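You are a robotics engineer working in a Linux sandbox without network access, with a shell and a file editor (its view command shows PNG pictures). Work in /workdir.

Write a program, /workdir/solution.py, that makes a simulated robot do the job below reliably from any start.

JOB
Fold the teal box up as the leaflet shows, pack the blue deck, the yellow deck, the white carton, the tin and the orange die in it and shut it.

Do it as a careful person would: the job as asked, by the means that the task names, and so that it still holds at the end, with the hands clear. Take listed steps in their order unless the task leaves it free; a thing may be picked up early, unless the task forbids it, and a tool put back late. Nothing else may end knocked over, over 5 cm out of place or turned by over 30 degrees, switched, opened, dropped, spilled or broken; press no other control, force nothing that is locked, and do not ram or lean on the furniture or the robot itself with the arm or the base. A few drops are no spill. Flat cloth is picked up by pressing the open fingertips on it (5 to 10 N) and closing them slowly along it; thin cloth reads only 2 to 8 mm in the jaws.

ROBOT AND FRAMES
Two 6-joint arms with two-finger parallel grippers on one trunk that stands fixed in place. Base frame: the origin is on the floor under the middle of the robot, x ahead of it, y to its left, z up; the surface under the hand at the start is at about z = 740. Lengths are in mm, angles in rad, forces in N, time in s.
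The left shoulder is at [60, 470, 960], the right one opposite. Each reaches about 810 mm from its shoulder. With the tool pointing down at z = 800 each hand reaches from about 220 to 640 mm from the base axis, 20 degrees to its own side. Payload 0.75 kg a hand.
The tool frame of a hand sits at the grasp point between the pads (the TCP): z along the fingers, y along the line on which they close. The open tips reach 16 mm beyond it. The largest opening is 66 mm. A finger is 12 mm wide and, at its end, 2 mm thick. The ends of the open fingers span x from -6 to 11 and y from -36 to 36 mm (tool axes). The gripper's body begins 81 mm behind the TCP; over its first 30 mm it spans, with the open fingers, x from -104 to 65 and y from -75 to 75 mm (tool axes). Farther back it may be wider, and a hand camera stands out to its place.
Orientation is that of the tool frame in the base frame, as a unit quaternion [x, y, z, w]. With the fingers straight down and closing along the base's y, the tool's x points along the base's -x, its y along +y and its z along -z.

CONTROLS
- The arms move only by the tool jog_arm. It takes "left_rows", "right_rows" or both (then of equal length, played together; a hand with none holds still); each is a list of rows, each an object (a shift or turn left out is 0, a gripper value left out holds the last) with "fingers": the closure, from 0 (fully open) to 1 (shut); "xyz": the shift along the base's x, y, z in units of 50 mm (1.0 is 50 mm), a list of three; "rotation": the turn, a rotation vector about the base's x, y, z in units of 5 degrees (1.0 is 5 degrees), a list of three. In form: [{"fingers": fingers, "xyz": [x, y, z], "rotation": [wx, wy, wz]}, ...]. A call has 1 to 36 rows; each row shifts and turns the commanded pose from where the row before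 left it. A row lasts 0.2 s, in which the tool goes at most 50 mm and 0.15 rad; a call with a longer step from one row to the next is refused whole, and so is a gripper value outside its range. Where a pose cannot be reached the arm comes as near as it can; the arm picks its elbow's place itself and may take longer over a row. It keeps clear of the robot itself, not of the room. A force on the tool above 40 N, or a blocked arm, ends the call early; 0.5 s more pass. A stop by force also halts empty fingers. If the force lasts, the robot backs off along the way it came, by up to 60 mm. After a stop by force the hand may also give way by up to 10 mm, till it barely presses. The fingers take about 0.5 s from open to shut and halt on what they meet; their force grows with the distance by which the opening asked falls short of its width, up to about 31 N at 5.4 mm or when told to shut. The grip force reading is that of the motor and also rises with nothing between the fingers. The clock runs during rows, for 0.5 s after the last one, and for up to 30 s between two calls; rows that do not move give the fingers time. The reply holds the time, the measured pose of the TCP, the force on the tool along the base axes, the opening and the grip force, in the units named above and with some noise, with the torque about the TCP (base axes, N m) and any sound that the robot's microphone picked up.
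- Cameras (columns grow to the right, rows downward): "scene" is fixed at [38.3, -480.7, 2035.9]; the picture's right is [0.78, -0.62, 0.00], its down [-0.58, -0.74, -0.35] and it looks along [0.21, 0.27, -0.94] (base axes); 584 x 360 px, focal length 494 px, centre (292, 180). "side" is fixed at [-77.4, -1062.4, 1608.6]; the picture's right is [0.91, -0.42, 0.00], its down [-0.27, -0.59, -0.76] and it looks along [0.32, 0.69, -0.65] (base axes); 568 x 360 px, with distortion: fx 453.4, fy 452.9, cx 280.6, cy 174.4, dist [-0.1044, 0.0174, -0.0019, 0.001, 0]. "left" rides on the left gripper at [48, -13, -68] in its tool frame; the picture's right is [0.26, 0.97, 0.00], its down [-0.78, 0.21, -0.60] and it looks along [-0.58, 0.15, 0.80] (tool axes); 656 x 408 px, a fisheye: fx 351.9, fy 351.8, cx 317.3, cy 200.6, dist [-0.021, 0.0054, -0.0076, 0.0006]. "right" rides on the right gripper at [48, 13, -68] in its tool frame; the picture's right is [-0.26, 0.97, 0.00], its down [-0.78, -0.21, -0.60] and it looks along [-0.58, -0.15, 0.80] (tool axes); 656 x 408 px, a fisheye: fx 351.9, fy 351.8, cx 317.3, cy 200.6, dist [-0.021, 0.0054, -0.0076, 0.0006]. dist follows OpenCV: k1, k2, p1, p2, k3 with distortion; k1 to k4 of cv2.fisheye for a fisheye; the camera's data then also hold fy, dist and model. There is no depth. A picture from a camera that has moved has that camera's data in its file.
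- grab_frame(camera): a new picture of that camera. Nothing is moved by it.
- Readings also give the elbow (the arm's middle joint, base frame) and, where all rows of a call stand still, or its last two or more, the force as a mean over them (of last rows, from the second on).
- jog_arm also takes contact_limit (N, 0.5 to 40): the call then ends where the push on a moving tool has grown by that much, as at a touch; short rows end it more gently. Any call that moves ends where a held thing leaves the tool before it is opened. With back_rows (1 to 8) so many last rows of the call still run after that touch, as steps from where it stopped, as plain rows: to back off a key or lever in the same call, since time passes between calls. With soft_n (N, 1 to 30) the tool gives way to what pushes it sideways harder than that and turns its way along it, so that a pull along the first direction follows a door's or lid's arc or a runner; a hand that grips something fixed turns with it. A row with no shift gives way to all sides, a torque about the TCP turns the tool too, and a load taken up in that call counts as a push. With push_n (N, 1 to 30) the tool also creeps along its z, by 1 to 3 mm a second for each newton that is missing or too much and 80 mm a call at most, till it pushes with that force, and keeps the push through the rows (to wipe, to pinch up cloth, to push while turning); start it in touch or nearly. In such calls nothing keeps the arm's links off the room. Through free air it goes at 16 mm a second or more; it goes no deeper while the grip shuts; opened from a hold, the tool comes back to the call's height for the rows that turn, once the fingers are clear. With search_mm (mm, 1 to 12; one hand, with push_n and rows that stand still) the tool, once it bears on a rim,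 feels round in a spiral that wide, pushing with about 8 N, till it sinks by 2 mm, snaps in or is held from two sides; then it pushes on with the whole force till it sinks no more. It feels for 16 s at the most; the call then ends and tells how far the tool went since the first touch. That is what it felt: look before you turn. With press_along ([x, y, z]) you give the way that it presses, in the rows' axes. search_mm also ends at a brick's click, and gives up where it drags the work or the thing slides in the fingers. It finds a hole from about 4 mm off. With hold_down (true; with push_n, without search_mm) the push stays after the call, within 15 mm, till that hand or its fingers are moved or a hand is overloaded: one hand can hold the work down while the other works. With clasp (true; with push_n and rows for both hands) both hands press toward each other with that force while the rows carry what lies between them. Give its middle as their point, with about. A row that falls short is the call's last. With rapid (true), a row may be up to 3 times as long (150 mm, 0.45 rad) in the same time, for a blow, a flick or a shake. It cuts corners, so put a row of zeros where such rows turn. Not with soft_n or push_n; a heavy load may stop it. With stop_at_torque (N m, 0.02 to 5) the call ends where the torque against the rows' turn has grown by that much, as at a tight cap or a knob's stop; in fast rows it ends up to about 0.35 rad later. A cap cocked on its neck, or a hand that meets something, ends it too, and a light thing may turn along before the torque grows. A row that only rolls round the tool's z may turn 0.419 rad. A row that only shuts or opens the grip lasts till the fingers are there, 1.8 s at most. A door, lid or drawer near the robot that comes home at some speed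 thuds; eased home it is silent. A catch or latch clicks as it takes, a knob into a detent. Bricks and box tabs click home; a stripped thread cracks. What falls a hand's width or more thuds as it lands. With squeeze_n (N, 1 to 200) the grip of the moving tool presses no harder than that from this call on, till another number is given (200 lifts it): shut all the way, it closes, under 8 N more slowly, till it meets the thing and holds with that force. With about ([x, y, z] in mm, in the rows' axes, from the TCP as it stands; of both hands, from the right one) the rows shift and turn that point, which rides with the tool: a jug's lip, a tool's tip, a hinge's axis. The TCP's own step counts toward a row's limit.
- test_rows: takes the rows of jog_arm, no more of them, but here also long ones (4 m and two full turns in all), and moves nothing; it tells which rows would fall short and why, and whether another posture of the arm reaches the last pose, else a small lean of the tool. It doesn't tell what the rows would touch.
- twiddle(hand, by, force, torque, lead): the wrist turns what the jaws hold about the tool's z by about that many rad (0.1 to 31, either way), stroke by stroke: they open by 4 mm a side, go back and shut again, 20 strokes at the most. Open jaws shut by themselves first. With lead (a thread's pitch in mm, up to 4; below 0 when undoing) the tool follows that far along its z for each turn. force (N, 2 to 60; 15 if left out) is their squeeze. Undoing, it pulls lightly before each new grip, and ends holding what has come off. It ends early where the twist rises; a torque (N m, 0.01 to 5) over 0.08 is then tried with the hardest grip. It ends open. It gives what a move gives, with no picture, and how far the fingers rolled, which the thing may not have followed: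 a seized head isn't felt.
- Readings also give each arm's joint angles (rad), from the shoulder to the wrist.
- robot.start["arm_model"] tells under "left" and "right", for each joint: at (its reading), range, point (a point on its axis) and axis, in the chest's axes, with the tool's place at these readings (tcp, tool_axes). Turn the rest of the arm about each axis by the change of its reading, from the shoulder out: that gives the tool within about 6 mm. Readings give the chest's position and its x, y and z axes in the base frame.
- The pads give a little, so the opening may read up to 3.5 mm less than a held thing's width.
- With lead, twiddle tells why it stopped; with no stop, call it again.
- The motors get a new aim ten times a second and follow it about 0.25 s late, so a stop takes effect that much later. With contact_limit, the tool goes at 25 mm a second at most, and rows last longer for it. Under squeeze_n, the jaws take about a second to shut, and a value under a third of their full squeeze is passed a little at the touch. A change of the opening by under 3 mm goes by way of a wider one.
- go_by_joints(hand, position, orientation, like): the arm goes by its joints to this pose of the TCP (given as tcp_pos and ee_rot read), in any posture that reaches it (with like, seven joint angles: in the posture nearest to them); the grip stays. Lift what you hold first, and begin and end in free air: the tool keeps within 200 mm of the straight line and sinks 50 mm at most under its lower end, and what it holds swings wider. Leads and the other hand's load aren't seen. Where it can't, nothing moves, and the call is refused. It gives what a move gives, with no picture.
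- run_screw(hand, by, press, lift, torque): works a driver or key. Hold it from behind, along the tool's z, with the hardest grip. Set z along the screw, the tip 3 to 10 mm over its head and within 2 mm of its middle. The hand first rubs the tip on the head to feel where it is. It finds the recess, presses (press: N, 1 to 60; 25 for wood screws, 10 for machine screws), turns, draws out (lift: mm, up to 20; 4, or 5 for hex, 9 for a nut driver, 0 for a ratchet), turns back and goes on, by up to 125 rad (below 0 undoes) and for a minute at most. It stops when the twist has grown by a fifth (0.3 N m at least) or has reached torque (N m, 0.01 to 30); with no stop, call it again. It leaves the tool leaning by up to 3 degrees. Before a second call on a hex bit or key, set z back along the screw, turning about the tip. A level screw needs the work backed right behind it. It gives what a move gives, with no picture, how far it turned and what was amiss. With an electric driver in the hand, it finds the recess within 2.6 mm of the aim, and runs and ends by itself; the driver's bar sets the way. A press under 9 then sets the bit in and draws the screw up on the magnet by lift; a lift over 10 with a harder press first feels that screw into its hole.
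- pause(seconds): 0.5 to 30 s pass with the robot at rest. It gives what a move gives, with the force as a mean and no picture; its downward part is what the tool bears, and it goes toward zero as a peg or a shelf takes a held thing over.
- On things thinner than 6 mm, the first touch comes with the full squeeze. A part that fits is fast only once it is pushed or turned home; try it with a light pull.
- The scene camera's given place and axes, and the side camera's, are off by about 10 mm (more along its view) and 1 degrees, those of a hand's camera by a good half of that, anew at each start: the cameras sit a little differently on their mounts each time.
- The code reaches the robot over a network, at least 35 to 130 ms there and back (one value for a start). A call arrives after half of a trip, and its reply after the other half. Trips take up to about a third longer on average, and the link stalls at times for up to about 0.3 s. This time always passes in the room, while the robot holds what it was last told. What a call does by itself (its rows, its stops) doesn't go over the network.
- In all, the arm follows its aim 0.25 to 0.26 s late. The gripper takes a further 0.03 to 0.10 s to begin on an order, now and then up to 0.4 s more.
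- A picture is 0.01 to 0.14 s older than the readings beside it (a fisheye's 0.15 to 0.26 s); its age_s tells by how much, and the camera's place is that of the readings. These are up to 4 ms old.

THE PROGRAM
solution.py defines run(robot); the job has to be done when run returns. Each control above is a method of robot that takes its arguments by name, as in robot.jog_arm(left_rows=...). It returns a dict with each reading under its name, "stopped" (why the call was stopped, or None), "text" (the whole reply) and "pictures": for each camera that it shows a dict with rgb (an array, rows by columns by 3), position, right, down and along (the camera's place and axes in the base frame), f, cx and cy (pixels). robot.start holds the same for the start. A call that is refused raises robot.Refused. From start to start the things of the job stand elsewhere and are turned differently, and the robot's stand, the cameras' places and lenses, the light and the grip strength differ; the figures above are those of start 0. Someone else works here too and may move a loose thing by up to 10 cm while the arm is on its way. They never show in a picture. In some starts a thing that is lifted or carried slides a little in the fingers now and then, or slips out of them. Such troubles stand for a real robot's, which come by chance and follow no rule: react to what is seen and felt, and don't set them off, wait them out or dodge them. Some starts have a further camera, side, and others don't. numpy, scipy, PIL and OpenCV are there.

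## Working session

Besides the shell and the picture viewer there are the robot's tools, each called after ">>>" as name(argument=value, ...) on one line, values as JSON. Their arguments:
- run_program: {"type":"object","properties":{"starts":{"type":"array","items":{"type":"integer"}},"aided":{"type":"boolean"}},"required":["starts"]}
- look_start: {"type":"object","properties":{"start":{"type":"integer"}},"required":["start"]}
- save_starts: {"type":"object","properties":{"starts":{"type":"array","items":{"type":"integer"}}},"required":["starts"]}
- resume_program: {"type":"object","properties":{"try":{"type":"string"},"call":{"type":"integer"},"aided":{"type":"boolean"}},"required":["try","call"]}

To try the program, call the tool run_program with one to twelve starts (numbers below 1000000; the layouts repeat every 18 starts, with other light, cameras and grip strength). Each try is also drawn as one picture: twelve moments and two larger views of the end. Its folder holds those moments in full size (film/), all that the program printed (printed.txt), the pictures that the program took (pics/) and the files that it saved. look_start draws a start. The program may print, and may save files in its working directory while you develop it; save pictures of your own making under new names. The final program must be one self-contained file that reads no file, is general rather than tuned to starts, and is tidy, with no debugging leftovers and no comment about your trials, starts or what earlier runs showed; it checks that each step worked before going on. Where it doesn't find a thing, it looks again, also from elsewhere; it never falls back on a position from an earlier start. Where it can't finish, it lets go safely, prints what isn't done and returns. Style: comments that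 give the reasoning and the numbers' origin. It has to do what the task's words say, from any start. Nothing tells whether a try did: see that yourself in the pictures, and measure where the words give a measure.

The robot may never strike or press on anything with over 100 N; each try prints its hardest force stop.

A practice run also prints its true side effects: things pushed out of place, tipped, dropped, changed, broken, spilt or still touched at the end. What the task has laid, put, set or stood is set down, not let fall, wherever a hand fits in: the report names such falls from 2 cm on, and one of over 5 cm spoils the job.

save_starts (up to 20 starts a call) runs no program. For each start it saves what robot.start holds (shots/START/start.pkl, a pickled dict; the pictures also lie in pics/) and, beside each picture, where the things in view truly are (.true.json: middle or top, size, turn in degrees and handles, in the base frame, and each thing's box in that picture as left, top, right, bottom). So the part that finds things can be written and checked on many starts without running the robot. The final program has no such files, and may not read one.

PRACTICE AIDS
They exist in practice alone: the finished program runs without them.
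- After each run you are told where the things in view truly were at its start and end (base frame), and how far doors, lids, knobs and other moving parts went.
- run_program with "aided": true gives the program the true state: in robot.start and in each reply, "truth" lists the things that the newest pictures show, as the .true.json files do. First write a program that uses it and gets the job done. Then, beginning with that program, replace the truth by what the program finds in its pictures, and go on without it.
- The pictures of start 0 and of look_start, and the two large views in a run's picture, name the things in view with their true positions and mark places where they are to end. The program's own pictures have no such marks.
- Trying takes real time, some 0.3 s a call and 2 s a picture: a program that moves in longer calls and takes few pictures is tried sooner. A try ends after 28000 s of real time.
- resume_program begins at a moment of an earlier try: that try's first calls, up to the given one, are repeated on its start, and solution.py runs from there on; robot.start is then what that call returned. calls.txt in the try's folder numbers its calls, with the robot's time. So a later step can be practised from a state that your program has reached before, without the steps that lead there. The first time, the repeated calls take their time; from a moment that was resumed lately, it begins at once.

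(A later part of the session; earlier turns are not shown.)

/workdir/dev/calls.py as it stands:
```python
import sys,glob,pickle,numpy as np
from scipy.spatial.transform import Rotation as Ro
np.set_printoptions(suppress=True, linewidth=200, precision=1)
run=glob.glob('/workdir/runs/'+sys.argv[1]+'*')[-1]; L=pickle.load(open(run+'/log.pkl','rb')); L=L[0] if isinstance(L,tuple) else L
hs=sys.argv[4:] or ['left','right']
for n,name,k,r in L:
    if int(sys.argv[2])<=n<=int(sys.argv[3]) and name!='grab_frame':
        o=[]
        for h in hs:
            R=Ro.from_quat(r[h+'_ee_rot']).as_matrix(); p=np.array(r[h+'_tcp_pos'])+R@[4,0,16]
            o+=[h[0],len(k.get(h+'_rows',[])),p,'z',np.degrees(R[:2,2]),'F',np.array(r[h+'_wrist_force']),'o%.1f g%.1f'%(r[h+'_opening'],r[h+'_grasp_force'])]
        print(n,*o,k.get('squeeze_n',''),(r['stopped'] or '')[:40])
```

>>> run_program(starts=[0,1,2,4,5,6,9,11,14,15], aided=true)

```text
start 0: the program ran to its end; ended at 840 s after 311 calls; force stops 1, the hardest at 40 N; side effects: travel box right side is still touched; picture: runs/066_start0/film.png
truly, at the start (base frame, mm): teal box middle [360.0, -231.0, 741.0], turned -180.0 degrees; blue deck middle [529.0, 149.0, 758.0], turned -88.0 degrees; teal box inside top [360.0, -233.0, 743.0], turned -180.0 degrees; yellow deck middle [528.0, 53.0, 758.0], turned -95.0 degrees; white carton middle [428.0, 54.0, 762.0], turned -86.0 degrees; tin middle [429.0, 150.0, 761.0], turned -91.0 degrees; orange die middle [338.0, 103.0, 761.0], turned -77.0 degrees; teal box front wall middle [360.0, -128.0, 741.0], turned to -0.0 degrees (shut 90.0, open 0.0); teal box wall top middle [360.0, -103.0, 741.0], turned to -0.0 degrees (shut 90.0, open 0.0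); teal box inner wall middle [360.0, -79.0, 741.0], turned to 0.0 degrees (shut 90.0, open 0.0); teal box right front ear middle [242.0, -126.0, 741.0], turned to -0.0 degrees (shut 90.0, open 0.0); red parts board middle [433.0, 102.0, 744.0], turned -91.0 degrees; teal box right side middle [242.0, -232.0, 741.0], turned to 0.0 degrees (shut 90.0, open 0.0); teal box left front ear middle [478.0, -126.0, 741.0], turned to -0.0 degrees (shut 90.0, open 0.0); teal box left side middle [478.0, -231.0, 741.0], turned to 0.0 degrees (shut 90.0, open 0.0); teal box back wall middle [360.0, -335.0, 741.0], turned to -0.0 degrees (shut 90.0, open 0.0)
truly, at the end (base frame, mm): teal box middle [392.0, -120.0, 753.0], turned 180.0 degrees; blue deck middle [529.0, 149.0, 758.0], turned -88.0 degrees; teal box inside top [392.0, -122.0, 754.0], turned 180.0 degrees; yellow deck middle [528.0, 53.0, 758.0], turned -95.0 degrees; white carton middle [428.0, 54.0, 762.0], turned -86.0 degrees; tin middle [429.0, 150.0, 761.0], turned -91.0 degrees; orange die middle [338.0, 103.0, 761.0], turned -77.0 degrees; teal box right side middle [295.0, -123.0, 775.0], turned to 88.0 degrees (shut 90.0, open 0.0); teal box right back ear middle [319.0, -206.0, 763.0], turned to 77.2 degrees (shut 90.0, open 0.0); teal box inner wall middle [393.0, -37.0, 819.0], turned to 57.0 degrees (shut 90.0, open 0.0); teal box right front ear middle [323.0, -43.0, 787.0], turned to 85.6 degrees (shut 90.0, open 0.0); teal box wall top middle [393.0, -18.0, 805.0], turned to 33.9 degrees (shut 90.0, open 0.0); teal box front wall middle [393.0, -28.0, 783.0], turned to 51.6 degrees (shut 90.0, open 0.0); teal box back wall middle [392.0, -223.0, 741.0], turned to 8.2 degrees (shut 90.0, open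 0.0); teal box left front ear middle [466.0, -42.0, 790.0], turned to 79.9 degrees (shut 90.0, open 0.0); teal box right lid wing middle [283.0, -323.0, 742.0], turned to 1.4 degrees (shut 90.0, open 0.0)
truly, parts that move: teal box front wall turns from 90 (shut) to 0 (open) degrees: -0 at the start, -0 to 91.1 on the way, 51.6 at the end; teal box wall top turns from 90 (shut) to 0 (open) degrees: -0 at the start, -0 to 96.5 on the way, 33.9 at the end; teal box inner wall turns from 90 (shut) to 0 (open) degrees: 0 at the start, 0 to 99 on the way, 57 at the end; teal box right front ear turns from 90 (shut) to 0 (open) degrees: -0 at the start, -7.1 to 130.2 on the way, 85.6 at the end; teal box right side turns from 90 (shut) to 0 (open) degrees: 0 at the start, 0 to 139.5 on the way, 88 at the end; teal box left front ear turns from 90 (shut) to 0 (open) degrees: -0 at the start, -9.3 to 124 on the way, 79.9 at the end; teal box left side turns from 90 (shut) to 0 (open) degrees: 0 at the start, 0 to 140.6 on the way, 89 at the end; teal box back wall turns from 90 (shut) to 0 (open) degrees: -0 at the start, -1.2 to 9.7 on the way, 8.2 at the end
FAILED front_wall the front wall would not roll over

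start 1: the program ran to its end; ended at 954 s after 326 calls; force stops 1, the hardest at 40 N; side effects: travel box right side is still touched; picture: runs/066_start1/film.png
truly, at the start (base frame, mm): teal box middle [392.0, -216.0, 741.0], turned 156.0 degrees; blue deck middle [422.0, 70.0, 758.0], turned -176.0 degrees; teal box inside top [391.0, -218.0, 743.0], turned 156.0 degrees; yellow deck middle [326.0, 68.0, 758.0], turned 177.0 degrees; white carton middle [324.0, 168.0, 762.0], turned -174.0 degrees; tin middle [420.0, 170.0, 761.0], turned -179.0 degrees; orange die middle [370.0, 259.0, 761.0], turned -165.0 degrees; red parts board middle [372.0, 164.0, 744.0], turned -179.0 degrees; teal box right side middle [284.0, -168.0, 741.0], turned to 0.0 degrees (shut 90.0, open 0.0); teal box right front ear middle [327.0, -72.0, 741.0], turned to -0.0 degrees (shut 90.0, open 0.0); teal box right back ear middle [242.0, -262.0, 741.0], turned to 0.0 degrees (shut 90.0, open 0.0); teal box front wall middle [434.0, -122.0, 741.0], turned to -0.0 degrees (shut 90.0, open 0.0); teal box wall top middle [444.0, -100.0, 741.0], turned to -0.0 degrees (shut 90.0, open 0.0); teal box inner wall middle [454.0, -77.0, 741.0], turned to 0.0 degrees (shut 90.0, open 0.0); teal box back wall middle [349.0, -311.0, 741.0], turned to -0.0 degrees (shut 90.0, open 0.0); teal box right lid wing middle [209.0, -358.0, 741.0], turned to 0.0 degrees (shut 90.0, open 0.0)
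truly, at the end (base frame, mm): teal box middle [403.0, -111.0, 742.0], turned 178.0 degrees; blue deck middle [438.0, 73.0, 758.0], turned -172.0 degrees; teal box inside top [402.0, -113.0, 744.0], turned 178.0 degrees; yellow deck middle [380.0, 36.0, 758.0], turned 172.0 degrees; white carton middle [324.0, 170.0, 762.0], turned -174.0 degrees; tin middle [420.0, 172.0, 761.0], turned -179.0 degrees; orange die middle [370.0, 261.0, 761.0], turned -165.0 degrees; teal box right back ear middle [325.0, -194.0, 763.0], turned to 72.8 degrees (shut 90.0, open 0.0); teal box right side middle [306.0, -108.0, 764.0], turned to 88.7 degrees (shut 90.0, open 0.0); teal box inner wall middle [407.0, -3.0, 804.0], turned to 34.0 degrees (shut 90.0, open 0.0); teal box wall top middle [407.0, -2.0, 780.0], turned to 11.3 degrees (shut 90.0, open 0.0); teal box right front ear middle [336.0, -29.0, 765.0], turned to 86.1 degrees (shut 90.0, open 0.0); teal box front wall middle [406.0, -17.0, 760.0], turned to 51.5 degrees (shut 90.0, open 0.0); teal box back wall middle [398.0, -215.0, 741.0], turned to 0.6 degrees (shut 90.0, open 0.0); teal box left front ear middle [483.0, -30.0, 771.0], turned to 75.8 degrees (shut 90.0, open 0.0); teal box right lid wing middle [286.0, -311.0, 742.0], turned to 0.5 degrees (shut 90.0, open 0.0)
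truly, parts that move: teal box right side turns from 90 (shut) to 0 (open) degrees: 0 at the start, 0 to 139.4 on the way, 88.7 at the end; teal box right front ear turns from 90 (shut) to 0 (open) degrees: -0 at the start, -7 to 135.8 on the way, 86.1 at the end; teal box right back ear turns from 90 (shut) to 0 (open) degrees: 0 at the start, -7.3 to 126.2 on the way, 72.8 at the end; teal box front wall turns from 90 (shut) to 0 (open) degrees: -0 at the start, -0 to 91.3 on the way, 51.5 at the end; teal box wall top turns from 90 (shut) to 0 (open) degrees: -0 at the start, -9.9 to 97 on the way, 11.3 at the end; teal box inner wall turns from 90 (shut) to 0 (open) degrees: 0 at the start, 0 to 79.9 on the way, 34 at the end; teal box back wall turns from 90 (shut) to 0 (open) degrees: -0 at the start, -0.9 to 1.3 on the way, 0.6 at the end; teal box right lid wing turns from 90 (shut) to 0 (open) degrees: 0 at the start, 0 to 0.7 on the way, 0.5 at the end
FAILED front_wall the front wall would not roll over

start 2: the program ran to its end; ended at 774 s after 305 calls; force stops 0; side effects: travel box right side is still touched; picture: runs/066_start2/film.png
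truly, at the start (base frame, mm): teal box middle [419.0, -180.0, 741.0], turned 177.0 degrees; blue deck middle [484.0, 151.0, 758.0], turned -87.0 degrees; teal box inside top [418.0, -182.0, 743.0], turned 177.0 degrees; yellow deck middle [483.0, 55.0, 758.0], turned -94.0 degrees; white carton middle [383.0, 56.0, 762.0], turned -85.0 degrees; tin middle [384.0, 152.0, 761.0], turned -90.0 degrees; orange die middle [293.0, 104.0, 761.0], turned -76.0 degrees; red parts board middle [388.0, 104.0, 744.0], turned -90.0 degrees; teal box right side middle [301.0, -174.0, 741.0], turned to 0.0 degrees (shut 90.0, open 0.0); teal box inner wall middle [427.0, -28.0, 741.0], turned to 0.0 degrees (shut 90.0, open 0.0); teal box right front ear middle [306.0, -69.0, 741.0], turned to -0.0 degrees (shut 90.0, open 0.0); teal box wall top middle [425.0, -52.0, 741.0], turned to -0.0 degrees (shut 90.0, open 0.0); teal box front wall middle [424.0, -77.0, 741.0], turned to -0.0 degrees (shut 90.0, open 0.0); teal box right back ear middle [295.0, -276.0, 741.0], turned to 0.0 degrees (shut 90.0, open 0.0); teal box back wall middle [413.0, -283.0, 741.0], turned to -0.0 degrees (shut 90.0, open 0.0); teal box left side middle [537.0, -187.0, 741.0], turned to 0.0 degrees (shut 90.0, open 0.0)
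truly, at the end (base frame, mm): teal box middle [389.0, -116.0, 747.0], turned 179.0 degrees; blue deck middle [484.0, 151.0, 758.0], turned -87.0 degrees; teal box inside top [389.0, -118.0, 748.0], turned 179.0 degrees; yellow deck middle [483.0, 55.0, 758.0], turned -94.0 degrees; white carton middle [387.0, 40.0, 762.0], turned -91.0 degrees; tin middle [384.0, 152.0, 761.0], turned -90.0 degrees; orange die middle [293.0, 104.0, 761.0], turned -76.0 degrees; teal box right back ear middle [314.0, -202.0, 763.0], turned to 73.0 degrees (shut 90.0, open 0.0); teal box right side middle [292.0, -116.0, 768.0], turned to 88.6 degrees (shut 90.0, open 0.0); teal box inner wall middle [390.0, -29.0, 805.0], turned to 50.2 degrees (shut 90.0, open 0.0); teal box wall top middle [390.0, -11.0, 791.0], turned to 42.2 degrees (shut 90.0, open 0.0); teal box right front ear middle [320.0, -37.0, 774.0], turned to 86.0 degrees (shut 90.0, open 0.0); teal box front wall middle [390.0, -22.0, 770.0], turned to 51.5 degrees (shut 90.0, open 0.0); teal box back wall middle [388.0, -219.0, 741.0], turned to 3.7 degrees (shut 90.0, open 0.0); teal box left front ear middle [464.0, -36.0, 777.0], turned to 80.3 degrees (shut 90.0, open 0.0); teal box right lid wing middle [278.0, -319.0, 742.0], turned to 1.5 degrees (shut 90.0, open 0.0)
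truly, parts that move: teal box right side turns from 90 (shut) to 0 (open) degrees: 0 at the start, 0 to 139.8 on the way, 88.6 at the end; teal box inner wall turns from 90 (shut) to 0 (open) degrees: 0 at the start, 0 to 90.1 on the way, 50.2 at the end; teal box right front ear turns from 90 (shut) to 0 (open) degrees: -0 at the start, -10.6 to 137.5 on the way, 86 at the end; teal box wall top turns from 90 (shut) to 0 (open) degrees: -0 at the start, -0 to 96.6 on the way, 42.2 at the end; teal box front wall turns from 90 (shut) to 0 (open) degrees: -0 at the start, -0 to 91.5 on the way, 51.5 at the end; teal box right back ear turns from 90 (shut) to 0 (open) degrees: 0 at the start, -10.6 to 127 on the way, 73 at the end; teal box back wall turns from 90 (shut) to 0 (open) degrees: -0 at the start, -1.1 to 3.7 on the way, 3.7 at the end; teal box left side turns from 90 (shut) to 0 (open) degrees: 0 at the start, 0 to 140.2 on the way, 81.2 at the end
FAILED front_wall the front wall would not roll over

start 4: the program ran to its end; ended at 939 s after 356 calls; force stops 0; side effects: travel box right side is still touched; picture: runs/066_start4/film.png
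truly, at the start (base frame, mm): teal box middle [440.0, -49.0, 741.0], turned -162.0 degrees; blue deck middle [593.0, 306.0, 758.0], turned -87.0 degrees; teal box inside top [441.0, -50.0, 743.0], turned -162.0 degrees; yellow deck middle [593.0, 210.0, 758.0], turned -94.0 degrees; white carton middle [493.0, 210.0, 762.0], turned -85.0 degrees; tin middle [493.0, 306.0, 761.0], turned -90.0 degrees; orange die middle [403.0, 258.0, 761.0], turned -76.0 degrees; teal box right front ear middle [296.0, 16.0, 741.0], turned to -0.0 degrees (shut 90.0, open 0.0); teal box right side middle [328.0, -84.0, 741.0], turned to 0.0 degrees (shut 90.0, open 0.0); teal box front wall middle [409.0, 50.0, 741.0], turned to -0.0 degrees (shut 90.0, open 0.0); teal box wall top middle [402.0, 74.0, 741.0], turned to -0.0 degrees (shut 90.0, open 0.0); teal box right back ear middle [359.0, -182.0, 741.0], turned to 0.0 degrees (shut 90.0, open 0.0); teal box inner wall middle [394.0, 97.0, 741.0], turned to 0.0 degrees (shut 90.0, open 0.0); red parts board middle [498.0, 258.0, 744.0], turned -90.0 degrees; teal box back wall middle [472.0, -147.0, 741.0], turned to -0.0 degrees (shut 90.0, open 0.0); teal box left front ear middle [521.0, 88.0, 741.0], turned to -0.0 degrees (shut 90.0, open 0.0)
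truly, at the end (base frame, mm): teal box middle [397.0, -100.0, 743.0], turned 179.0 degrees; blue deck middle [593.0, 306.0, 758.0], turned -87.0 degrees; teal box inside top [397.0, -102.0, 744.0], turned 179.0 degrees; yellow deck middle [593.0, 210.0, 758.0], turned -94.0 degrees; white carton middle [493.0, 210.0, 762.0], turned -85.0 degrees; tin middle [493.0, 306.0, 761.0], turned -90.0 degrees; orange die middle [403.0, 258.0, 761.0], turned -76.0 degrees; teal box right side middle [300.0, -99.0, 764.0], turned to 89.1 degrees (shut 90.0, open 0.0); teal box right back ear middle [322.0, -186.0, 763.0], turned to 70.0 degrees (shut 90.0, open 0.0); teal box inner wall middle [398.0, -7.0, 798.0], turned to 59.0 degrees (shut 90.0, open 0.0); teal box right front ear middle [328.0, -20.0, 766.0], turned to 86.5 degrees (shut 90.0, open 0.0); teal box wall top middle [398.0, 8.0, 781.0], turned to 27.3 degrees (shut 90.0, open 0.0); teal box front wall middle [398.0, -5.0, 761.0], turned to 51.6 degrees (shut 90.0, open 0.0); teal box back wall middle [395.0, -203.0, 741.0], turned to 0.9 degrees (shut 90.0, open 0.0); teal box left front ear middle [473.0, -17.0, 770.0], turned to 78.0 degrees (shut 90.0, open 0.0); teal box right lid wing middle [286.0, -303.0, 742.0], turned to 1.4 degrees (shut 90.0, open 0.0)
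truly, parts that move: teal box right front ear turns from 90 (shut) to 0 (open) degrees: -0 at the start, -7.7 to 136.5 on the way, 86.5 at the end; teal box right side turns from 90 (shut) to 0 (open) degrees: 0 at the start, 0 to 139.8 on the way, 89.1 at the end; teal box front wall turns from 90 (shut) to 0 (open) degrees: -0 at the start, -0 to 91.5 on the way, 51.6 at the end; teal box wall top turns from 90 (shut) to 0 (open) degrees: -0 at the start, -0 to 96.6 on the way, 27.3 at the end; teal box right back ear turns from 90 (shut) to 0 (open) degrees: 0 at the start, -8 to 128.8 on the way, 70 at the end; teal box inner wall turns from 90 (shut) to 0 (open) degrees: 0 at the start, 0 to 110.1 on the way, 59 at the end; teal box back wall turns from 90 (shut) to 0 (open) degrees: -0 at the start, -1.3 to 1.3 on the way, 0.9 at the end; teal box left front ear turns from 90 (shut) to 0 (open) degrees: -0 at the start, -10.1 to 129.2 on the way, 78 at the end
FAILED front_wall the front wall would not roll over

start 5: the program ran to its end; ended at 821 s after 221 calls; force stops 1, the hardest at 40 N; side effects: goods board was pushed out of place; picture: runs/066_start5/film.png
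truly, at the start (base frame, mm): teal box middle [368.0, -314.0, 741.0], turned -178.0 degrees; blue deck middle [468.0, -48.0, 758.0], turned -175.0 degrees; teal box inside top [368.0, -316.0, 743.0], turned -178.0 degrees; yellow deck middle [372.0, -52.0, 758.0], turned 178.0 degrees; white carton middle [368.0, 48.0, 762.0], turned -173.0 degrees; tin middle [464.0, 52.0, 761.0], turned -178.0 degrees; orange die middle [412.0, 140.0, 761.0], turned -164.0 degrees; red parts board middle [416.0, 45.0, 744.0], turned -178.0 degrees; teal box front wall middle [364.0, -211.0, 741.0], turned to -0.0 degrees (shut 90.0, open 0.0); teal box wall top middle [363.0, -186.0, 741.0], turned to -0.0 degrees (shut 90.0, open 0.0); teal box inner wall middle [362.0, -162.0, 741.0], turned to 0.0 degrees (shut 90.0, open 0.0); teal box right front ear middle [246.0, -214.0, 741.0], turned to -0.0 degrees (shut 90.0, open 0.0); teal box left front ear middle [481.0, -204.0, 741.0], turned to -0.0 degrees (shut 90.0, open 0.0); teal box right side middle [250.0, -319.0, 741.0], turned to 0.0 degrees (shut 90.0, open 0.0); teal box left side middle [486.0, -309.0, 741.0], turned to 0.0 degrees (shut 90.0, open 0.0); teal box back wall middle [372.0, -417.0, 741.0], turned to -0.0 degrees (shut 90.0, open 0.0)
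truly, at the end (base frame, mm): teal box middle [314.0, -324.0, 741.0], turned -180.0 degrees; blue deck middle [465.0, 40.0, 758.0], turned -176.0 degrees; teal box inside top [314.0, -326.0, 743.0], turned -180.0 degrees; yellow deck middle [369.0, 39.0, 758.0], turned 177.0 degrees; white carton middle [368.0, 138.0, 762.0], turned -174.0 degrees; tin middle [464.0, 139.0, 761.0], turned -179.0 degrees; orange die middle [415.0, 229.0, 761.0], turned -165.0 degrees; teal box left side middle [430.0, -324.0, 751.0], turned to 25.6 degrees (shut 90.0, open 0.0); teal box left front ear middle [429.0, -219.0, 751.0], turned to 0.3 degrees (shut 90.0, open 0.0); teal box front wall middle [314.0, -221.0, 742.0], turned to 0.2 degrees (shut 90.0, open 0.0); teal box left back ear middle [430.0, -427.0, 751.0], turned to 0.5 degrees (shut 90.0, open 0.0); teal box wall top middle [314.0, -196.0, 742.0], turned to -0.0 degrees (shut 90.0, open 0.0); teal box inner wall middle [314.0, -172.0, 742.0], turned to -0.0 degrees (shut 90.0, open 0.0); teal box back wall middle [314.0, -428.0, 742.0], turned to 0.0 degrees (shut 90.0, open 0.0); teal box right side middle [196.0, -325.0, 742.0], turned to 0.1 degrees (shut 90.0, open 0.0); teal box right front ear middle [196.0, -219.0, 742.0], turned to 0.0 degrees (shut 90.0, open 0.0)
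truly, parts that move: teal box front wall turns from 90 (shut) to 0 (open) degrees: -0 at the start, -0 to 0.2 on the way, 0.2 at the end; teal box wall top turns from 90 (shut) to 0 (open) degrees: -0 at the start, -0 to -0 on the way, -0 at the end; teal box inner wall turns from 90 (shut) to 0 (open) degrees: 0 at the start, 0 to 0 on the way, -0 at the end; teal box right front ear turns from 90 (shut) to 0 (open) degrees: -0 at the start, -0 to 0.1 on the way, 0 at the end; teal box left front ear turns from 90 (shut) to 0 (open) degrees: -0 at the start, -0 to 0.3 on the way, 0.3 at the end; teal box right side turns from 90 (shut) to 0 (open) degrees: 0 at the start, 0 to 0.2 on the way, 0.1 at the end; teal box left side turns from 90 (shut) to 0 (open) degrees: 0 at the start, -0.1 to 58.8 on the way, 25.6 at the end; teal box back wall turns from 90 (shut) to 0 (open) degrees: -0 at the start, -0 to 0.1 on the way, 0 at the end
FAILED side_walls a side wall would not stay up

start 6: the program ran to its end; ended at 688 s after 197 calls; force stops 1, the hardest at 40 N; side effects: none; picture: runs/066_start6/film.png
truly, at the start (base frame, mm): teal box middle [324.0, -101.0, 741.0], turned -179.0 degrees; blue deck middle [464.0, 252.0, 758.0], turned -83.0 degrees; teal box inside top [324.0, -103.0, 743.0], turned -179.0 degrees; yellow deck middle [470.0, 157.0, 758.0], turned -90.0 degrees; white carton middle [370.0, 150.0, 762.0], turned -81.0 degrees; tin middle [364.0, 246.0, 761.0], turned -86.0 degrees; orange die middle [277.0, 192.0, 761.0], turned -72.0 degrees; teal box front wall middle [322.0, 2.0, 741.0], turned to -0.0 degrees (shut 90.0, open 0.0); teal box wall top middle [322.0, 27.0, 741.0], turned to -0.0 degrees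 (shut 90.0, open 0.0); teal box inner wall middle [322.0, 51.0, 741.0], turned to 0.0 degrees (shut 90.0, open 0.0); teal box left side middle [442.0, -99.0, 741.0], turned to 0.0 degrees (shut 90.0, open 0.0); teal box left front ear middle [440.0, 6.0, 741.0], turned to -0.0 degrees (shut 90.0, open 0.0); teal box right side middle [206.0, -103.0, 741.0], turned to 0.0 degrees (shut 90.0, open 0.0); teal box right front ear middle [204.0, 2.0, 741.0], turned to -0.0 degrees (shut 90.0, open 0.0); teal box back wall middle [325.0, -204.0, 741.0], turned to -0.0 degrees (shut 90.0, open 0.0); teal box left back ear middle [443.0, -202.0, 741.0], turned to 0.0 degrees (shut 90.0, open 0.0)
truly, at the end (base frame, mm): teal box middle [265.0, -114.0, 741.0], turned 179.0 degrees; blue deck middle [464.0, 252.0, 758.0], turned -83.0 degrees; teal box inside top [265.0, -116.0, 743.0], turned 179.0 degrees; yellow deck middle [470.0, 157.0, 758.0], turned -90.0 degrees; white carton middle [370.0, 150.0, 762.0], turned -81.0 degrees; tin middle [364.0, 246.0, 761.0], turned -86.0 degrees; orange die middle [277.0, 192.0, 761.0], turned -72.0 degrees; teal box left side middle [369.0, -115.0, 762.0], turned to 67.9 degrees (shut 90.0, open 0.0); teal box left back ear middle [369.0, -218.0, 761.0], turned to -0.6 degrees (shut 90.0, open 0.0); teal box left front ear middle [371.0, -10.0, 761.0], turned to -0.6 degrees (shut 90.0, open 0.0); teal box back wall middle [264.0, -217.0, 742.0], turned to 0.0 degrees (shut 90.0, open 0.0); teal box front wall middle [266.0, -11.0, 742.0], turned to 0.3 degrees (shut 90.0, open 0.0); teal box wall top middle [266.0, 14.0, 742.0], turned to -0.0 degrees (shut 90.0, open 0.0); teal box left lid wing middle [371.0, -319.0, 742.0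], turned to 0.4 degrees (shut 90.0, open 0.0); teal box inner wall middle [266.0, 38.0, 742.0], turned to -0.0 degrees (shut 90.0, open 0.0); box leaflet middle [631.0, -144.0, 873.0], turned -95.0 degrees
truly, parts that move: teal box front wall turns from 90 (shut) to 0 (open) degrees: -0 at the start, -0 to 0.3 on the way, 0.3 at the end; teal box wall top turns from 90 (shut) to 0 (open) degrees: -0 at the start, -0 to -0 on the way, -0 at the end; teal box inner wall turns from 90 (shut) to 0 (open) degrees: 0 at the start, 0 to 0 on the way, -0 at the end; teal box left side turns from 90 (shut) to 0 (open) degrees: 0 at the start, -0.1 to 112.7 on the way, 67.9 at the end; teal box left front ear turns from 90 (shut) to 0 (open) degrees: -0 at the start, -0.6 to 0.3 on the way, -0.6 at the end; teal box right side turns from 90 (shut) to 0 (open) degrees: 0 at the start, 0 to 0.4 on the way, 0.4 at the end; teal box right front ear turns from 90 (shut) to 0 (open) degrees: -0 at the start, -0 to -0 on the way, -0 at the end; teal box back wall turns from 90 (shut) to 0 (open) degrees: -0 at the start, -0 to 0.1 on the way, 0 at the end
FAILED side_walls a side wall would not stay up

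start 9: the program ran to its end; ended at 754 s after 306 calls; force stops 2, the hardest at 40 N; side effects: travel box right side is still touched; picture: runs/066_start9/film.png
truly, at the start (base frame, mm): teal box middle [399.0, -183.0, 741.0], turned -162.0 degrees; blue deck middle [493.0, 206.0, 758.0], turned -87.0 degrees; teal box inside top [399.0, -184.0, 743.0], turned -162.0 degrees; yellow deck middle [493.0, 110.0, 758.0], turned -94.0 degrees; white carton middle [393.0, 110.0, 762.0], turned -85.0 degrees; tin middle [393.0, 206.0, 761.0], turned -90.0 degrees; orange die middle [303.0, 158.0, 761.0], turned -76.0 degrees; red parts board middle [398.0, 158.0, 744.0], turned -90.0 degrees; teal box right front ear middle [255.0, -118.0, 741.0], turned to -0.0 degrees (shut 90.0, open 0.0); teal box inner wall middle [353.0, -37.0, 741.0], turned to 0.0 degrees (shut 90.0, open 0.0); teal box wall top middle [360.0, -60.0, 741.0], turned to -0.0 degrees (shut 90.0, open 0.0); teal box front wall middle [368.0, -84.0, 741.0], turned to -0.0 degrees (shut 90.0, open 0.0); red t-shirt middle [640.0, 374.0, 776.0]; teal box right side middle [286.0, -218.0, 741.0], turned to 0.0 degrees (shut 90.0, open 0.0); white wash tub middle [648.0, 378.0, 762.0], turned 90.0 degrees; teal box left front ear middle [480.0, -47.0, 741.0], turned to -0.0 degrees (shut 90.0, open 0.0)
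truly, at the end (base frame, mm): teal box middle [389.0, -93.0, 747.0], turned 180.0 degrees; blue deck middle [493.0, 206.0, 758.0], turned -87.0 degrees; teal box inside top [389.0, -95.0, 749.0], turned 180.0 degrees; yellow deck middle [493.0, 110.0, 758.0], turned -94.0 degrees; white carton middle [393.0, 110.0, 762.0], turned -85.0 degrees; tin middle [393.0, 206.0, 761.0], turned -90.0 degrees; orange die middle [303.0, 158.0, 761.0], turned -76.0 degrees; teal box right side middle [292.0, -94.0, 769.0], turned to 88.9 degrees (shut 90.0, open 0.0); teal box right back ear middle [314.0, -183.0, 763.0], turned to 63.3 degrees (shut 90.0, open 0.0); teal box inner wall middle [390.0, -5.0, 806.0], turned to 63.7 degrees (shut 90.0, open 0.0); teal box wall top middle [390.0, 13.0, 792.0], turned to 29.8 degrees (shut 90.0, open 0.0); teal box right front ear middle [320.0, -14.0, 775.0], turned to 86.2 degrees (shut 90.0, open 0.0); teal box front wall middle [390.0, 1.0, 771.0], turned to 51.7 degrees (shut 90.0, open 0.0); teal box back wall middle [389.0, -196.0, 741.0], turned to 4.1 degrees (shut 90.0, open 0.0); teal box left front ear middle [464.0, -12.0, 779.0], turned to 79.8 degrees (shut 90.0, open 0.0); teal box right lid wing middle [280.0, -296.0, 742.0], turned to 1.5 degrees (shut 90.0, open 0.0)
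truly, parts that move: teal box right front ear turns from 90 (shut) to 0 (open) degrees: -0 at the start, -7.6 to 136.9 on the way, 86.2 at the end; teal box inner wall turns from 90 (shut) to 0 (open) degrees: 0 at the start, 0 to 110.4 on the way, 63.7 at the end; teal box wall top turns from 90 (shut) to 0 (open) degrees: -0 at the start, -0 to 98 on the way, 29.8 at the end; teal box front wall turns from 90 (shut) to 0 (open) degrees: -0 at the start, -0 to 91.3 on the way, 51.7 at the end; teal box right side turns from 90 (shut) to 0 (open) degrees: 0 at the start, 0 to 139.7 on the way, 88.9 at the end; teal box left front ear turns from 90 (shut) to 0 (open) degrees: -0 at the start, -9.1 to 125.8 on the way, 79.8 at the end; teal box right lid wing turns from 90 (shut) to 0 (open) degrees: 0 at the start, 0 to 1.5 on the way, 1.5 at the end; teal box lid flap turns from 90 (shut) to 0 (open) degrees: 0 at the start, 0 to 0 on the way, 0 at the end
FAILED front_wall the front wall would not roll over

start 11: the program ran to its end; ended at 760 s after 282 calls; force stops 0; side effects: travel box right side is still touched; picture: runs/066_start11/film.png
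truly, at the start (base frame, mm): teal box middle [341.0, -189.0, 741.0], turned -150.0 degrees; blue deck middle [486.0, 197.0, 758.0], turned -88.0 degrees; teal box inside top [342.0, -191.0, 743.0], turned -150.0 degrees; yellow deck middle [484.0, 101.0, 758.0], turned -95.0 degrees; white carton middle [384.0, 103.0, 762.0], turned -86.0 degrees; tin middle [386.0, 199.0, 761.0], turned -91.0 degrees; orange die middle [295.0, 152.0, 761.0], turned -77.0 degrees; red parts board middle [390.0, 151.0, 744.0], turned -91.0 degrees; teal box front wall middle [289.0, -100.0, 741.0], turned to -0.0 degrees (shut 90.0, open 0.0); teal box left front ear middle [390.0, -39.0, 741.0], turned to -0.0 degrees (shut 90.0, open 0.0); teal box wall top middle [276.0, -78.0, 741.0], turned to -0.0 degrees (shut 90.0, open 0.0); teal box inner wall middle [264.0, -57.0, 741.0], turned to 0.0 degrees (shut 90.0, open 0.0); teal box right side middle [239.0, -249.0, 741.0], turned to 0.0 degrees (shut 90.0, open 0.0); teal box left side middle [443.0, -130.0, 741.0], turned to 0.0 degrees (shut 90.0, open 0.0); teal box right front ear middle [186.0, -158.0, 741.0], turned to -0.0 degrees (shut 90.0, open 0.0); teal box back wall middle [393.0, -278.0, 741.0], turned to -0.0 degrees (shut 90.0, open 0.0)
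truly, at the end (base frame, mm): teal box middle [395.0, -97.0, 754.0], turned 179.0 degrees; blue deck middle [486.0, 197.0, 758.0], turned -88.0 degrees; teal box inside top [395.0, -99.0, 756.0], turned 179.0 degrees; yellow deck middle [484.0, 101.0, 758.0], turned -95.0 degrees; white carton middle [384.0, 103.0, 762.0], turned -86.0 degrees; tin middle [386.0, 199.0, 761.0], turned -91.0 degrees; orange die middle [295.0, 152.0, 761.0], turned -77.0 degrees; teal box right side middle [298.0, -99.0, 776.0], turned to 88.2 degrees (shut 90.0, open 0.0); teal box right back ear middle [319.0, -186.0, 762.0], turned to 67.1 degrees (shut 90.0, open 0.0); teal box inner wall middle [397.0, -15.0, 823.0], turned to 41.3 degrees (shut 90.0, open 0.0); teal box right front ear middle [327.0, -20.0, 789.0], turned to 85.8 degrees (shut 90.0, open 0.0); teal box wall top middle [397.0, 3.0, 808.0], turned to 45.2 degrees (shut 90.0, open 0.0); teal box front wall middle [397.0, -6.0, 786.0], turned to 51.9 degrees (shut 90.0, open 0.0); teal box back wall middle [393.0, -199.0, 741.0], turned to 9.0 degrees (shut 90.0, open 0.0); teal box left front ear middle [471.0, -20.0, 793.0], turned to 79.6 degrees (shut 90.0, open 0.0); teal box right lid wing middle [283.0, -298.0, 742.0], turned to 0.8 degrees (shut 90.0, open 0.0)
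truly, parts that move: teal box front wall turns from 90 (shut) to 0 (open) degrees: -0 at the start, -0 to 91.4 on the way, 51.9 at the end; teal box left front ear turns from 90 (shut) to 0 (open) degrees: -0 at the start, -8.4 to 125.8 on the way, 79.6 at the end; teal box wall top turns from 90 (shut) to 0 (open) degrees: -0 at the start, -0 to 97.8 on the way, 45.2 at the end; teal box inner wall turns from 90 (shut) to 0 (open) degrees: 0 at the start, 0 to 76.1 on the way, 41.3 at the end; teal box right side turns from 90 (shut) to 0 (open) degrees: 0 at the start, 0 to 139.3 on the way, 88.2 at the end; teal box left side turns from 90 (shut) to 0 (open) degrees: 0 at the start, 0 to 139.7 on the way, 81.6 at the end; teal box right front ear turns from 90 (shut) to 0 (open) degrees: -0 at the start, -9.5 to 136 on the way, 85.8 at the end; teal box back wall turns from 90 (shut) to 0 (open) degrees: -0 at the start, -1.5 to 9.5 on the way, 9 at the end
FAILED front_wall the front wall would not roll over

start 14: the program ran to its end; ended at 1036 s after 364 calls; force stops 0; side effects: travel box right side is still touched; picture: runs/066_start14/film.png
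truly, at the start (base frame, mm): teal box middle [361.0, -93.0, 741.0], turned 158.0 degrees; blue deck middle [501.0, 298.0, 758.0], turned -88.0 degrees; teal box inside top [360.0, -94.0, 743.0], turned 158.0 degrees; yellow deck middle [498.0, 202.0, 758.0], turned -95.0 degrees; white carton middle [398.0, 204.0, 762.0], turned -86.0 degrees; tin middle [401.0, 300.0, 761.0], turned -91.0 degrees; orange die middle [310.0, 255.0, 761.0], turned -77.0 degrees; teal box front wall middle [399.0, 3.0, 741.0], turned to -0.0 degrees (shut 90.0, open 0.0); teal box wall top middle [409.0, 26.0, 741.0], turned to -0.0 degrees (shut 90.0, open 0.0); teal box right front ear middle [291.0, 49.0, 741.0], turned to -0.0 degrees (shut 90.0, open 0.0); teal box inner wall middle [418.0, 49.0, 741.0], turned to 0.0 degrees (shut 90.0, open 0.0); teal box right side middle [251.0, -49.0, 741.0], turned to 0.0 degrees (shut 90.0, open 0.0); teal box left front ear middle [510.0, -39.0, 741.0], turned to -0.0 degrees (shut 90.0, open 0.0); teal box left side middle [470.0, -137.0, 741.0], turned to 0.0 degrees (shut 90.0, open 0.0); teal box back wall middle [322.0, -189.0, 741.0], turned to -0.0 degrees (shut 90.0, open 0.0); teal box right back ear middle [213.0, -144.0, 741.0], turned to 0.0 degrees (shut 90.0, open 0.0)
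truly, at the end (base frame, mm): teal box middle [390.0, -103.0, 746.0], turned 179.0 degrees; blue deck middle [501.0, 298.0, 758.0], turned -88.0 degrees; teal box inside top [390.0, -105.0, 747.0], turned 179.0 degrees; yellow deck middle [498.0, 202.0, 758.0], turned -95.0 degrees; white carton middle [398.0, 204.0, 762.0], turned -86.0 degrees; tin middle [401.0, 300.0, 761.0], turned -91.0 degrees; orange die middle [310.0, 255.0, 761.0], turned -77.0 degrees; teal box right back ear middle [314.0, -191.0, 763.0], turned to 66.3 degrees (shut 90.0, open 0.0); teal box right side middle [293.0, -103.0, 768.0], turned to 89.0 degrees (shut 90.0, open 0.0); teal box back wall middle [389.0, -206.0, 741.0], turned to 3.3 degrees (shut 90.0, open 0.0); teal box right front ear middle [322.0, -23.0, 772.0], turned to 86.4 degrees (shut 90.0, open 0.0); teal box right lid wing middle [279.0, -305.0, 742.0], turned to 1.4 degrees (shut 90.0, open 0.0); teal box inner wall middle [392.0, -15.0, 803.0], turned to 63.7 degrees (shut 90.0, open 0.0); teal box front wall middle [392.0, -9.0, 768.0], turned to 51.7 degrees (shut 90.0, open 0.0); teal box left back ear middle [466.0, -192.0, 766.0], turned to 69.6 degrees (shut 90.0, open 0.0); teal box lid middle [387.0, -304.0, 742.0], turned to -0.1 degrees (shut 90.0, open 0.0)
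truly, parts that move: teal box front wall turns from 90 (shut) to 0 (open) degrees: -0 at the start, -0 to 91.5 on the way, 51.7 at the end; teal box wall top turns from 90 (shut) to 0 (open) degrees: -0 at the start, -0.1 to 97.5 on the way, 31 at the end; teal box right front ear turns from 90 (shut) to 0 (open) degrees: -0 at the start, -8.1 to 140.1 on the way, 86.4 at the end; teal box inner wall turns from 90 (shut) to 0 (open) degrees: 0 at the start, 0 to 111.6 on the way, 63.7 at the end; teal box right side turns from 90 (shut) to 0 (open) degrees: 0 at the start, 0 to 140 on the way, 89 at the end; teal box left front ear turns from 90 (shut) to 0 (open) degrees: -0 at the start, -9.7 to 133.9 on the way, 80.9 at the end; teal box left side turns from 90 (shut) to 0 (open) degrees: 0 at the start, 0 to 140.7 on the way, 81.9 at the end; teal box back wall turns from 90 (shut) to 0 (open) degrees: -0 at the start, -1.3 to 4 on the way, 3.3 at the end
FAILED front_wall the front wall would not roll over

start 15: the program ran to its end; ended at 1282 s after 447 calls; force stops 0; side effects: travel box front is still touched; travel box inner is still touched; picture: runs/066_start15/film.png
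truly, at the start (base frame, mm): teal box middle [357.0, -189.0, 741.0], turned 145.0 degrees; blue deck middle [301.0, 286.0, 758.0], turned 4.0 degrees; teal box inside top [356.0, -190.0, 743.0], turned 145.0 degrees; yellow deck middle [397.0, 288.0, 758.0], turned -3.0 degrees; white carton middle [399.0, 188.0, 762.0], turned 6.0 degrees; tin middle [303.0, 186.0, 761.0], turned 1.0 degrees; orange die middle [353.0, 97.0, 761.0], turned 15.0 degrees; teal box right front ear middle [319.0, -35.0, 741.0], turned to 0.0 degrees (shut 90.0, open 0.0); teal box right side middle [259.0, -122.0, 741.0], turned to 0.0 degrees (shut 90.0, open 0.0); teal box front wall middle [415.0, -103.0, 741.0], turned to -0.0 degrees (shut 90.0, open 0.0); teal box wall top middle [429.0, -83.0, 741.0], turned to -0.0 degrees (shut 90.0, open 0.0); teal box inner wall middle [443.0, -63.0, 741.0], turned to 0.0 degrees (shut 90.0, open 0.0); teal box right back ear middle [201.0, -206.0, 741.0], turned to 0.0 degrees (shut 90.0, open 0.0); teal box back wall middle [298.0, -274.0, 741.0], turned to -0.0 degrees (shut 90.0, open 0.0); red parts board middle [351.0, 192.0, 744.0], turned 1.0 degrees; teal box left front ear middle [513.0, -169.0, 741.0], turned to -0.0 degrees (shut 90.0, open 0.0)
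truly, at the end (base frame, mm): teal box middle [415.0, -97.0, 761.0], turned -179.0 degrees; blue deck middle [301.0, 286.0, 758.0], turned 4.0 degrees; teal box inside top [415.0, -99.0, 763.0], turned -179.0 degrees; yellow deck middle [397.0, 288.0, 758.0], turned -3.0 degrees; white carton middle [399.0, 188.0, 762.0], turned 6.0 degrees; tin middle [303.0, 186.0, 761.0], turned 1.0 degrees; orange die middle [353.0, 97.0, 761.0], turned 15.0 degrees; teal box right front ear middle [341.0, -20.0, 768.0], turned to 89.5 degrees (shut 90.0, open 0.0); teal box inner wall middle [409.0, -22.0, 783.0], turned to 100.0 degrees (shut 90.0, open 0.0); teal box wall top middle [405.0, -18.0, 803.0], turned to 80.5 degrees (shut 90.0, open 0.0); teal box front wall middle [410.0, -15.0, 781.0], turned to 89.6 degrees (shut 90.0, open 0.0); teal box right side middle [316.0, -99.0, 764.0], turned to 89.0 degrees (shut 90.0, open 0.0); teal box left front ear middle [478.0, -17.0, 795.0], turned to 89.5 degrees (shut 90.0, open 0.0); teal box left side middle [506.0, -95.0, 802.0], turned to 88.6 degrees (shut 90.0, open 0.0); teal box right back ear middle [342.0, -176.0, 770.0], turned to 91.5 degrees (shut 90.0, open 0.0); teal box back wall middle [416.0, -199.0, 770.0], turned to 17.7 degrees (shut 90.0, open 0.0)
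truly, parts that move: teal box right front ear turns from 90 (shut) to 0 (open) degrees: 0 at the start, -6.8 to 135.7 on the way, 89.5 at the end; teal box right side turns from 90 (shut) to 0 (open) degrees: 0 at the start, 0 to 139.2 on the way, 89 at the end; teal box front wall turns from 90 (shut) to 0 (open) degrees: -0 at the start, -0 to 91.4 on the way, 89.6 at the end; teal box wall top turns from 90 (shut) to 0 (open) degrees: -0 at the start, -0 to 96 on the way, 80.5 at the end; teal box inner wall turns from 90 (shut) to 0 (open) degrees: 0 at the start, 0 to 110.9 on the way, 100 at the end; teal box right back ear turns from 90 (shut) to 0 (open) degrees: 0 at the start, -6.8 to 155.2 on the way, 91.5 at the end; teal box back wall turns from 90 (shut) to 0 (open) degrees: -0 at the start, -1.1 to 42 on the way, 17.7 at the end; teal box left front ear turns from 90 (shut) to 0 (open) degrees: -0 at the start, -9.2 to 131.6 on the way, 89.5 at the end
FAILED wings the box can't be seen well
```

```bash
cd /workdir; for d in runs/066_*; do echo $d $(grep -o "== [a-z_]* [0-9]* t=[0-9]*" $d/trace.txt | awk '{print substr($2,1,5) $4}' | tr -d 't' | tr '\n' ' ') $(grep FAILED $d/trace.txt); done
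```

```text
runs/066_start0 calib=53 make_=53 side_=402 ears=556 FAILED the front wall would not roll over
runs/066_start1 calib=53 make_=53 side_=492 ears=644 FAILED the front wall would not roll over
runs/066_start11 calib=53 make_=53 side_=308 ears=468 FAILED the front wall would not roll over
runs/066_start14 calib=53 make_=53 side_=577 ears=729 FAILED the front wall would not roll over
runs/066_start15 calib=54 make_=54 side_=500 ears=669 fron=930 back_=1000 raise=1050 FAILED the box can't be seen well
runs/066_start2 calib=54 make_=54 side_=313 ears=466 FAILED the front wall would not roll over
runs/066_start4 calib=54 make_=54 side_=434 ears=641 FAILED the front wall would not roll over
runs/066_start5 calib=54 make_=79 FAILED a side wall would not stay up
runs/066_start6 calib=53 make_=53 FAILED a side wall would not stay up
runs/066_start9 calib=52 make_=52 side_=290 ears=469 FAILED the front wall would not roll over
```

```bash
cd /workdir; for s in 2 9 11; do echo S$s; sed -n '/== ears/,$p' runs/066_start$s/trace.txt | sed -n '6,22p' | cut -c1-150; done; python3 dev/calls.py 066_start2 186 204 left
```

```text
S2
[183l -59,124,126 o66 SEE 0.96/2120 dz-1 e3,-3,0 s--8 I+6 | 387,-119,-1 I=1 fe-=87 T=32 F=51 ]
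  !! 188 row 16 (left): held thing left tool
[191l -47,73,22 o27 F-3,6,0 | 388,-117,-1 I=44 T=96 F=88 fe+=90 ]
[193l -46,77,23 o17 F-1,0,12 | 389,-118,-2 I=62 ]
[196l -45,77,23 o17 F0,2,16 | 390,-119,-2 ]
[199l -44,77,24 o16 F-1,5,18 | 390,-120,-2 ]
[202l -50,76,116 o65 SEE 0.94/1350 dz-0 e3,-4,1 I+16 T-10 fe++7 | 390,-118,-2 I=36 T=56 F=52 fe+=80 ]
  !! 206 row 16 (left): held thing left tool
  !! 208 row 1 (left): held thing left tool
[210l -48,74,18 o27 F1,0,2 | 391,-119,-2 I=58 T=90 F=88 fe+=89 ]
[212l -45,75,19 o17 F0,0,10 | 392,-121,-3 I=66 T=93 ]
[215l -46,75,20 o18 F0,2,15 | 392,-121,-3 ]
[218l -45,75,20 o17 F1,0,16 | 393,-122,-3 ]
[221l -52,75,114 o66 SEE 0.94/1898 dz-0 e3,-3,0 I+14 T-9 fe++7 | 392,-120,-2 I=39 T=56 F=52 fe+=80 ]
  !! 225 row 16 (left): held thing left tool
[228l -52,71,18 o28 F-4,5,2 | 393,-121,-2 I=57 T=85 F=87 fe+=89 ]
[230l -49,75,19 o17 F-2,1,11 | 394,-123,-3 I=69 T=91 ]
S9
[191l -59,126,128 o66 SEE 0.88/1967 dz-0 e4,-5,1 I+8 T-7 s--7 | 389,-100,-1 fe-=86 I=1 T=33 F=50 ]
[197l -52,71,18 o27 F-4,9,9 | 390,-100,-1 fe-=90 I=44 T=98 F=91 fe+=91 ]
[199l -51,75,18 o18 F-5,8,20 | 390,-100,-1 I=63 ]
[202l -50,75,17 o19 F-3,5,25 | 391,-101,-1 ]
[205l -50,75,17 o19 F-4,7,26 | 391,-101,-1 T=94 ]
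[208l -50,79,101 o66 SEE 0.93/2071 dz-1 e2,-5,0 I+14 T-9 fe++6 | 390,-98,-1 fe-=86 I=37 T=55 F=52 fe+=80 ]
  !! 212 row 16 (left): held thing left tool
[215l -55,71,18 o27 F-3,8,0 | 391,-99,-2 fe-=89 I=60 T=87 F=88 fe+=90 ]
[217l -52,75,18 o17 F0,-1,10 | 392,-101,-2 I=74 ]
[220l -50,75,18 o17 F-2,5,15 | 393,-101,-3 ]
[223l -49,75,18 o16 F-3,7,14 | 394,-102,-3 I=80 ]
[226l -55,77,116 o66 SEE 0.89/1803 dz-0 e2,-6,-1 I+14 T-9 fe++6 | 394,-100,-2 fe-=86 I=45 T=55 F=52 fe+=80 ]
[231l -57,72,10 o41 F-3,5,0 | 394,-101,-3 I=76 T=32 F=73 fe+=94 ]
[233l -55,78,7 o39 F-2,1,12 | 395,-101,-3 I=91 T=25 F=68 fe+=86 ]
[236l -55,76,5 o41 F-2,1,12 | 395,-101,-3 I=76 T=41 ]
[239l -56,76,5 o40 F-4,2,12 | 394,-100,-3 I=80 T=37 ]
[242l -49,76,102 o66 SEE 0.92/2046 dz0 e3,-7,-1 T+7 fe++7 | 391,-94,0 t2 I=49 T=41 F=52 fe+=80 ]
S11
[164l -57,125,126 o66 SEE 0.90/2014 dz0 e4,-8,-2 T-7 I+6 s--7 | 384,-96,1 F=51 T=30 I=1 fe-=87 ]
[170l -50,72,20 o28 F-4,8,9 | 385,-96,1 F=91 fe+=91 T=98 I=38 fe-=90 ]
[172l -49,77,18 o18 F-4,5,20 | 385,-96,0 I=58 ]
[175l -48,76,15 o20 F-1,3,22 | 385,-96,0 ]
[178l -48,77,15 o19 F-3,6,23 | 386,-96,0 ]
[181l -52,82,101 o66 SEE 0.91/1291 dz-1 e2,-10,-1 fe++7 T-11 I+17 | 386,-96,0 F=52 fe+=80 T=57 I=34 fe-=87 ]
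[186l -55,74,13 o27 F-3,7,6 | 386,-96,0 F=90 fe+=90 T=94 I=52 ]
[188l -54,77,12 o20 F-5,6,17 | 386,-96,0 I=62 ]
[191l -52,77,12 o20 F-4,4,21 | 387,-97,-1 ]
[194l -52,78,12 o20 F-5,11,20 | 387,-98,-1 I=67 ]
[197l -54,82,99 o66 SEE 0.92/1902 dz0 e0,-10,-1 fe++7 T-10 I+15 | 387,-97,-1 F=52 fe+=80 T=57 I=37 ]
  !! 201 row 16 (left): held thing left tool
[204l -49,74,19 o27 F-1,4,0 | 390,-99,-2 F=88 fe+=90 T=87 I=55 ]
[206l -48,78,20 o16 F-2,3,10 | 390,-100,-2 T=93 I=66 ]
[209l -47,77,20 o16 F-5,9,15 | 391,-101,-2 ]
[212l -47,77,20 o16 F-2,7,15 | 391,-102,-2 ]
[215l -53,78,117 o66 SEE 0.95/1912 dz0 e0,-9,-2 fe++7 T-11 I+15 | 390,-100,-1 F=52 fe+=80 T=57 I=39 ]
186 l 8 [344.  -39.8 795.1] z [  9.8 -41.2] F [-1.3  4.6  3.5] o59.5 g0.2  
187 l 6 [343.5 -50.3 782.8] z [  9.9 -38.3] F [-1.2  2.4  4.2] o56.3 g1.3 25 
188 l 16 [341.3 -47.5 763.2] z [ 9.1 -3.3] F [ 4.2 -5.2  2.7] o27.3 g2.2  stopped in row 16 (left hand): the held 
189 l 0 [341.6 -47.  763.3] z [ 9.1 -3.2] F [ 2.3 -5.6  1.2] o26.8 g1.0  
190 l 1 [341.1 -47.  766.8] z [ 8.9 -3. ] F [-2.4  6.4 -0.2] o27.3 g2.9  
192 l 15 [342.6 -43.2 767.1] z [ 9.3 -1.6] F [-0.6  0.5 11.5] o16.6 g25.0 200 
194 l 14 [342.2 -43.1 769.6] z [ 8.9 -1.5] F [-2.   6.4 -3.9] o16.6 g10.8 10 
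195 l 16 [343.6 -43.4 767.5] z [ 9.7 -2. ] F [ 0.   2.3 15.9] o16.9 g10.3  
197 l 14 [343.2 -43.4 770.8] z [ 9.2 -1.5] F [-2.4  9.3 -2.1] o16.1 g21.5 20 
198 l 17 [344.1 -43.7 768.2] z [ 9.8 -2. ] F [-0.7  5.4 17.9] o16.0 g20.7  
200 l 6 [340.  -47.6 769.9] z [ 9.4 -2.2] F [-2.   5.5  0.4] o30.1 g1.6 200 
201 l 7 [341.2 -43.4 860.3] z [  9.3 -16.8] F [ 2.9 -5.7 -0.3] o65.3 g0.0  
203 l 10 [348.3 -11.6 799.7] z [ 10.3 -39.3] F [-1.5  2.3  1.9] o62.5 g0.0  
204 l 18 [344.6 -56.8 794.3] z [  9.  -38.3] F [-2.8  7.3  4.2] o63.3 g1.1  
```

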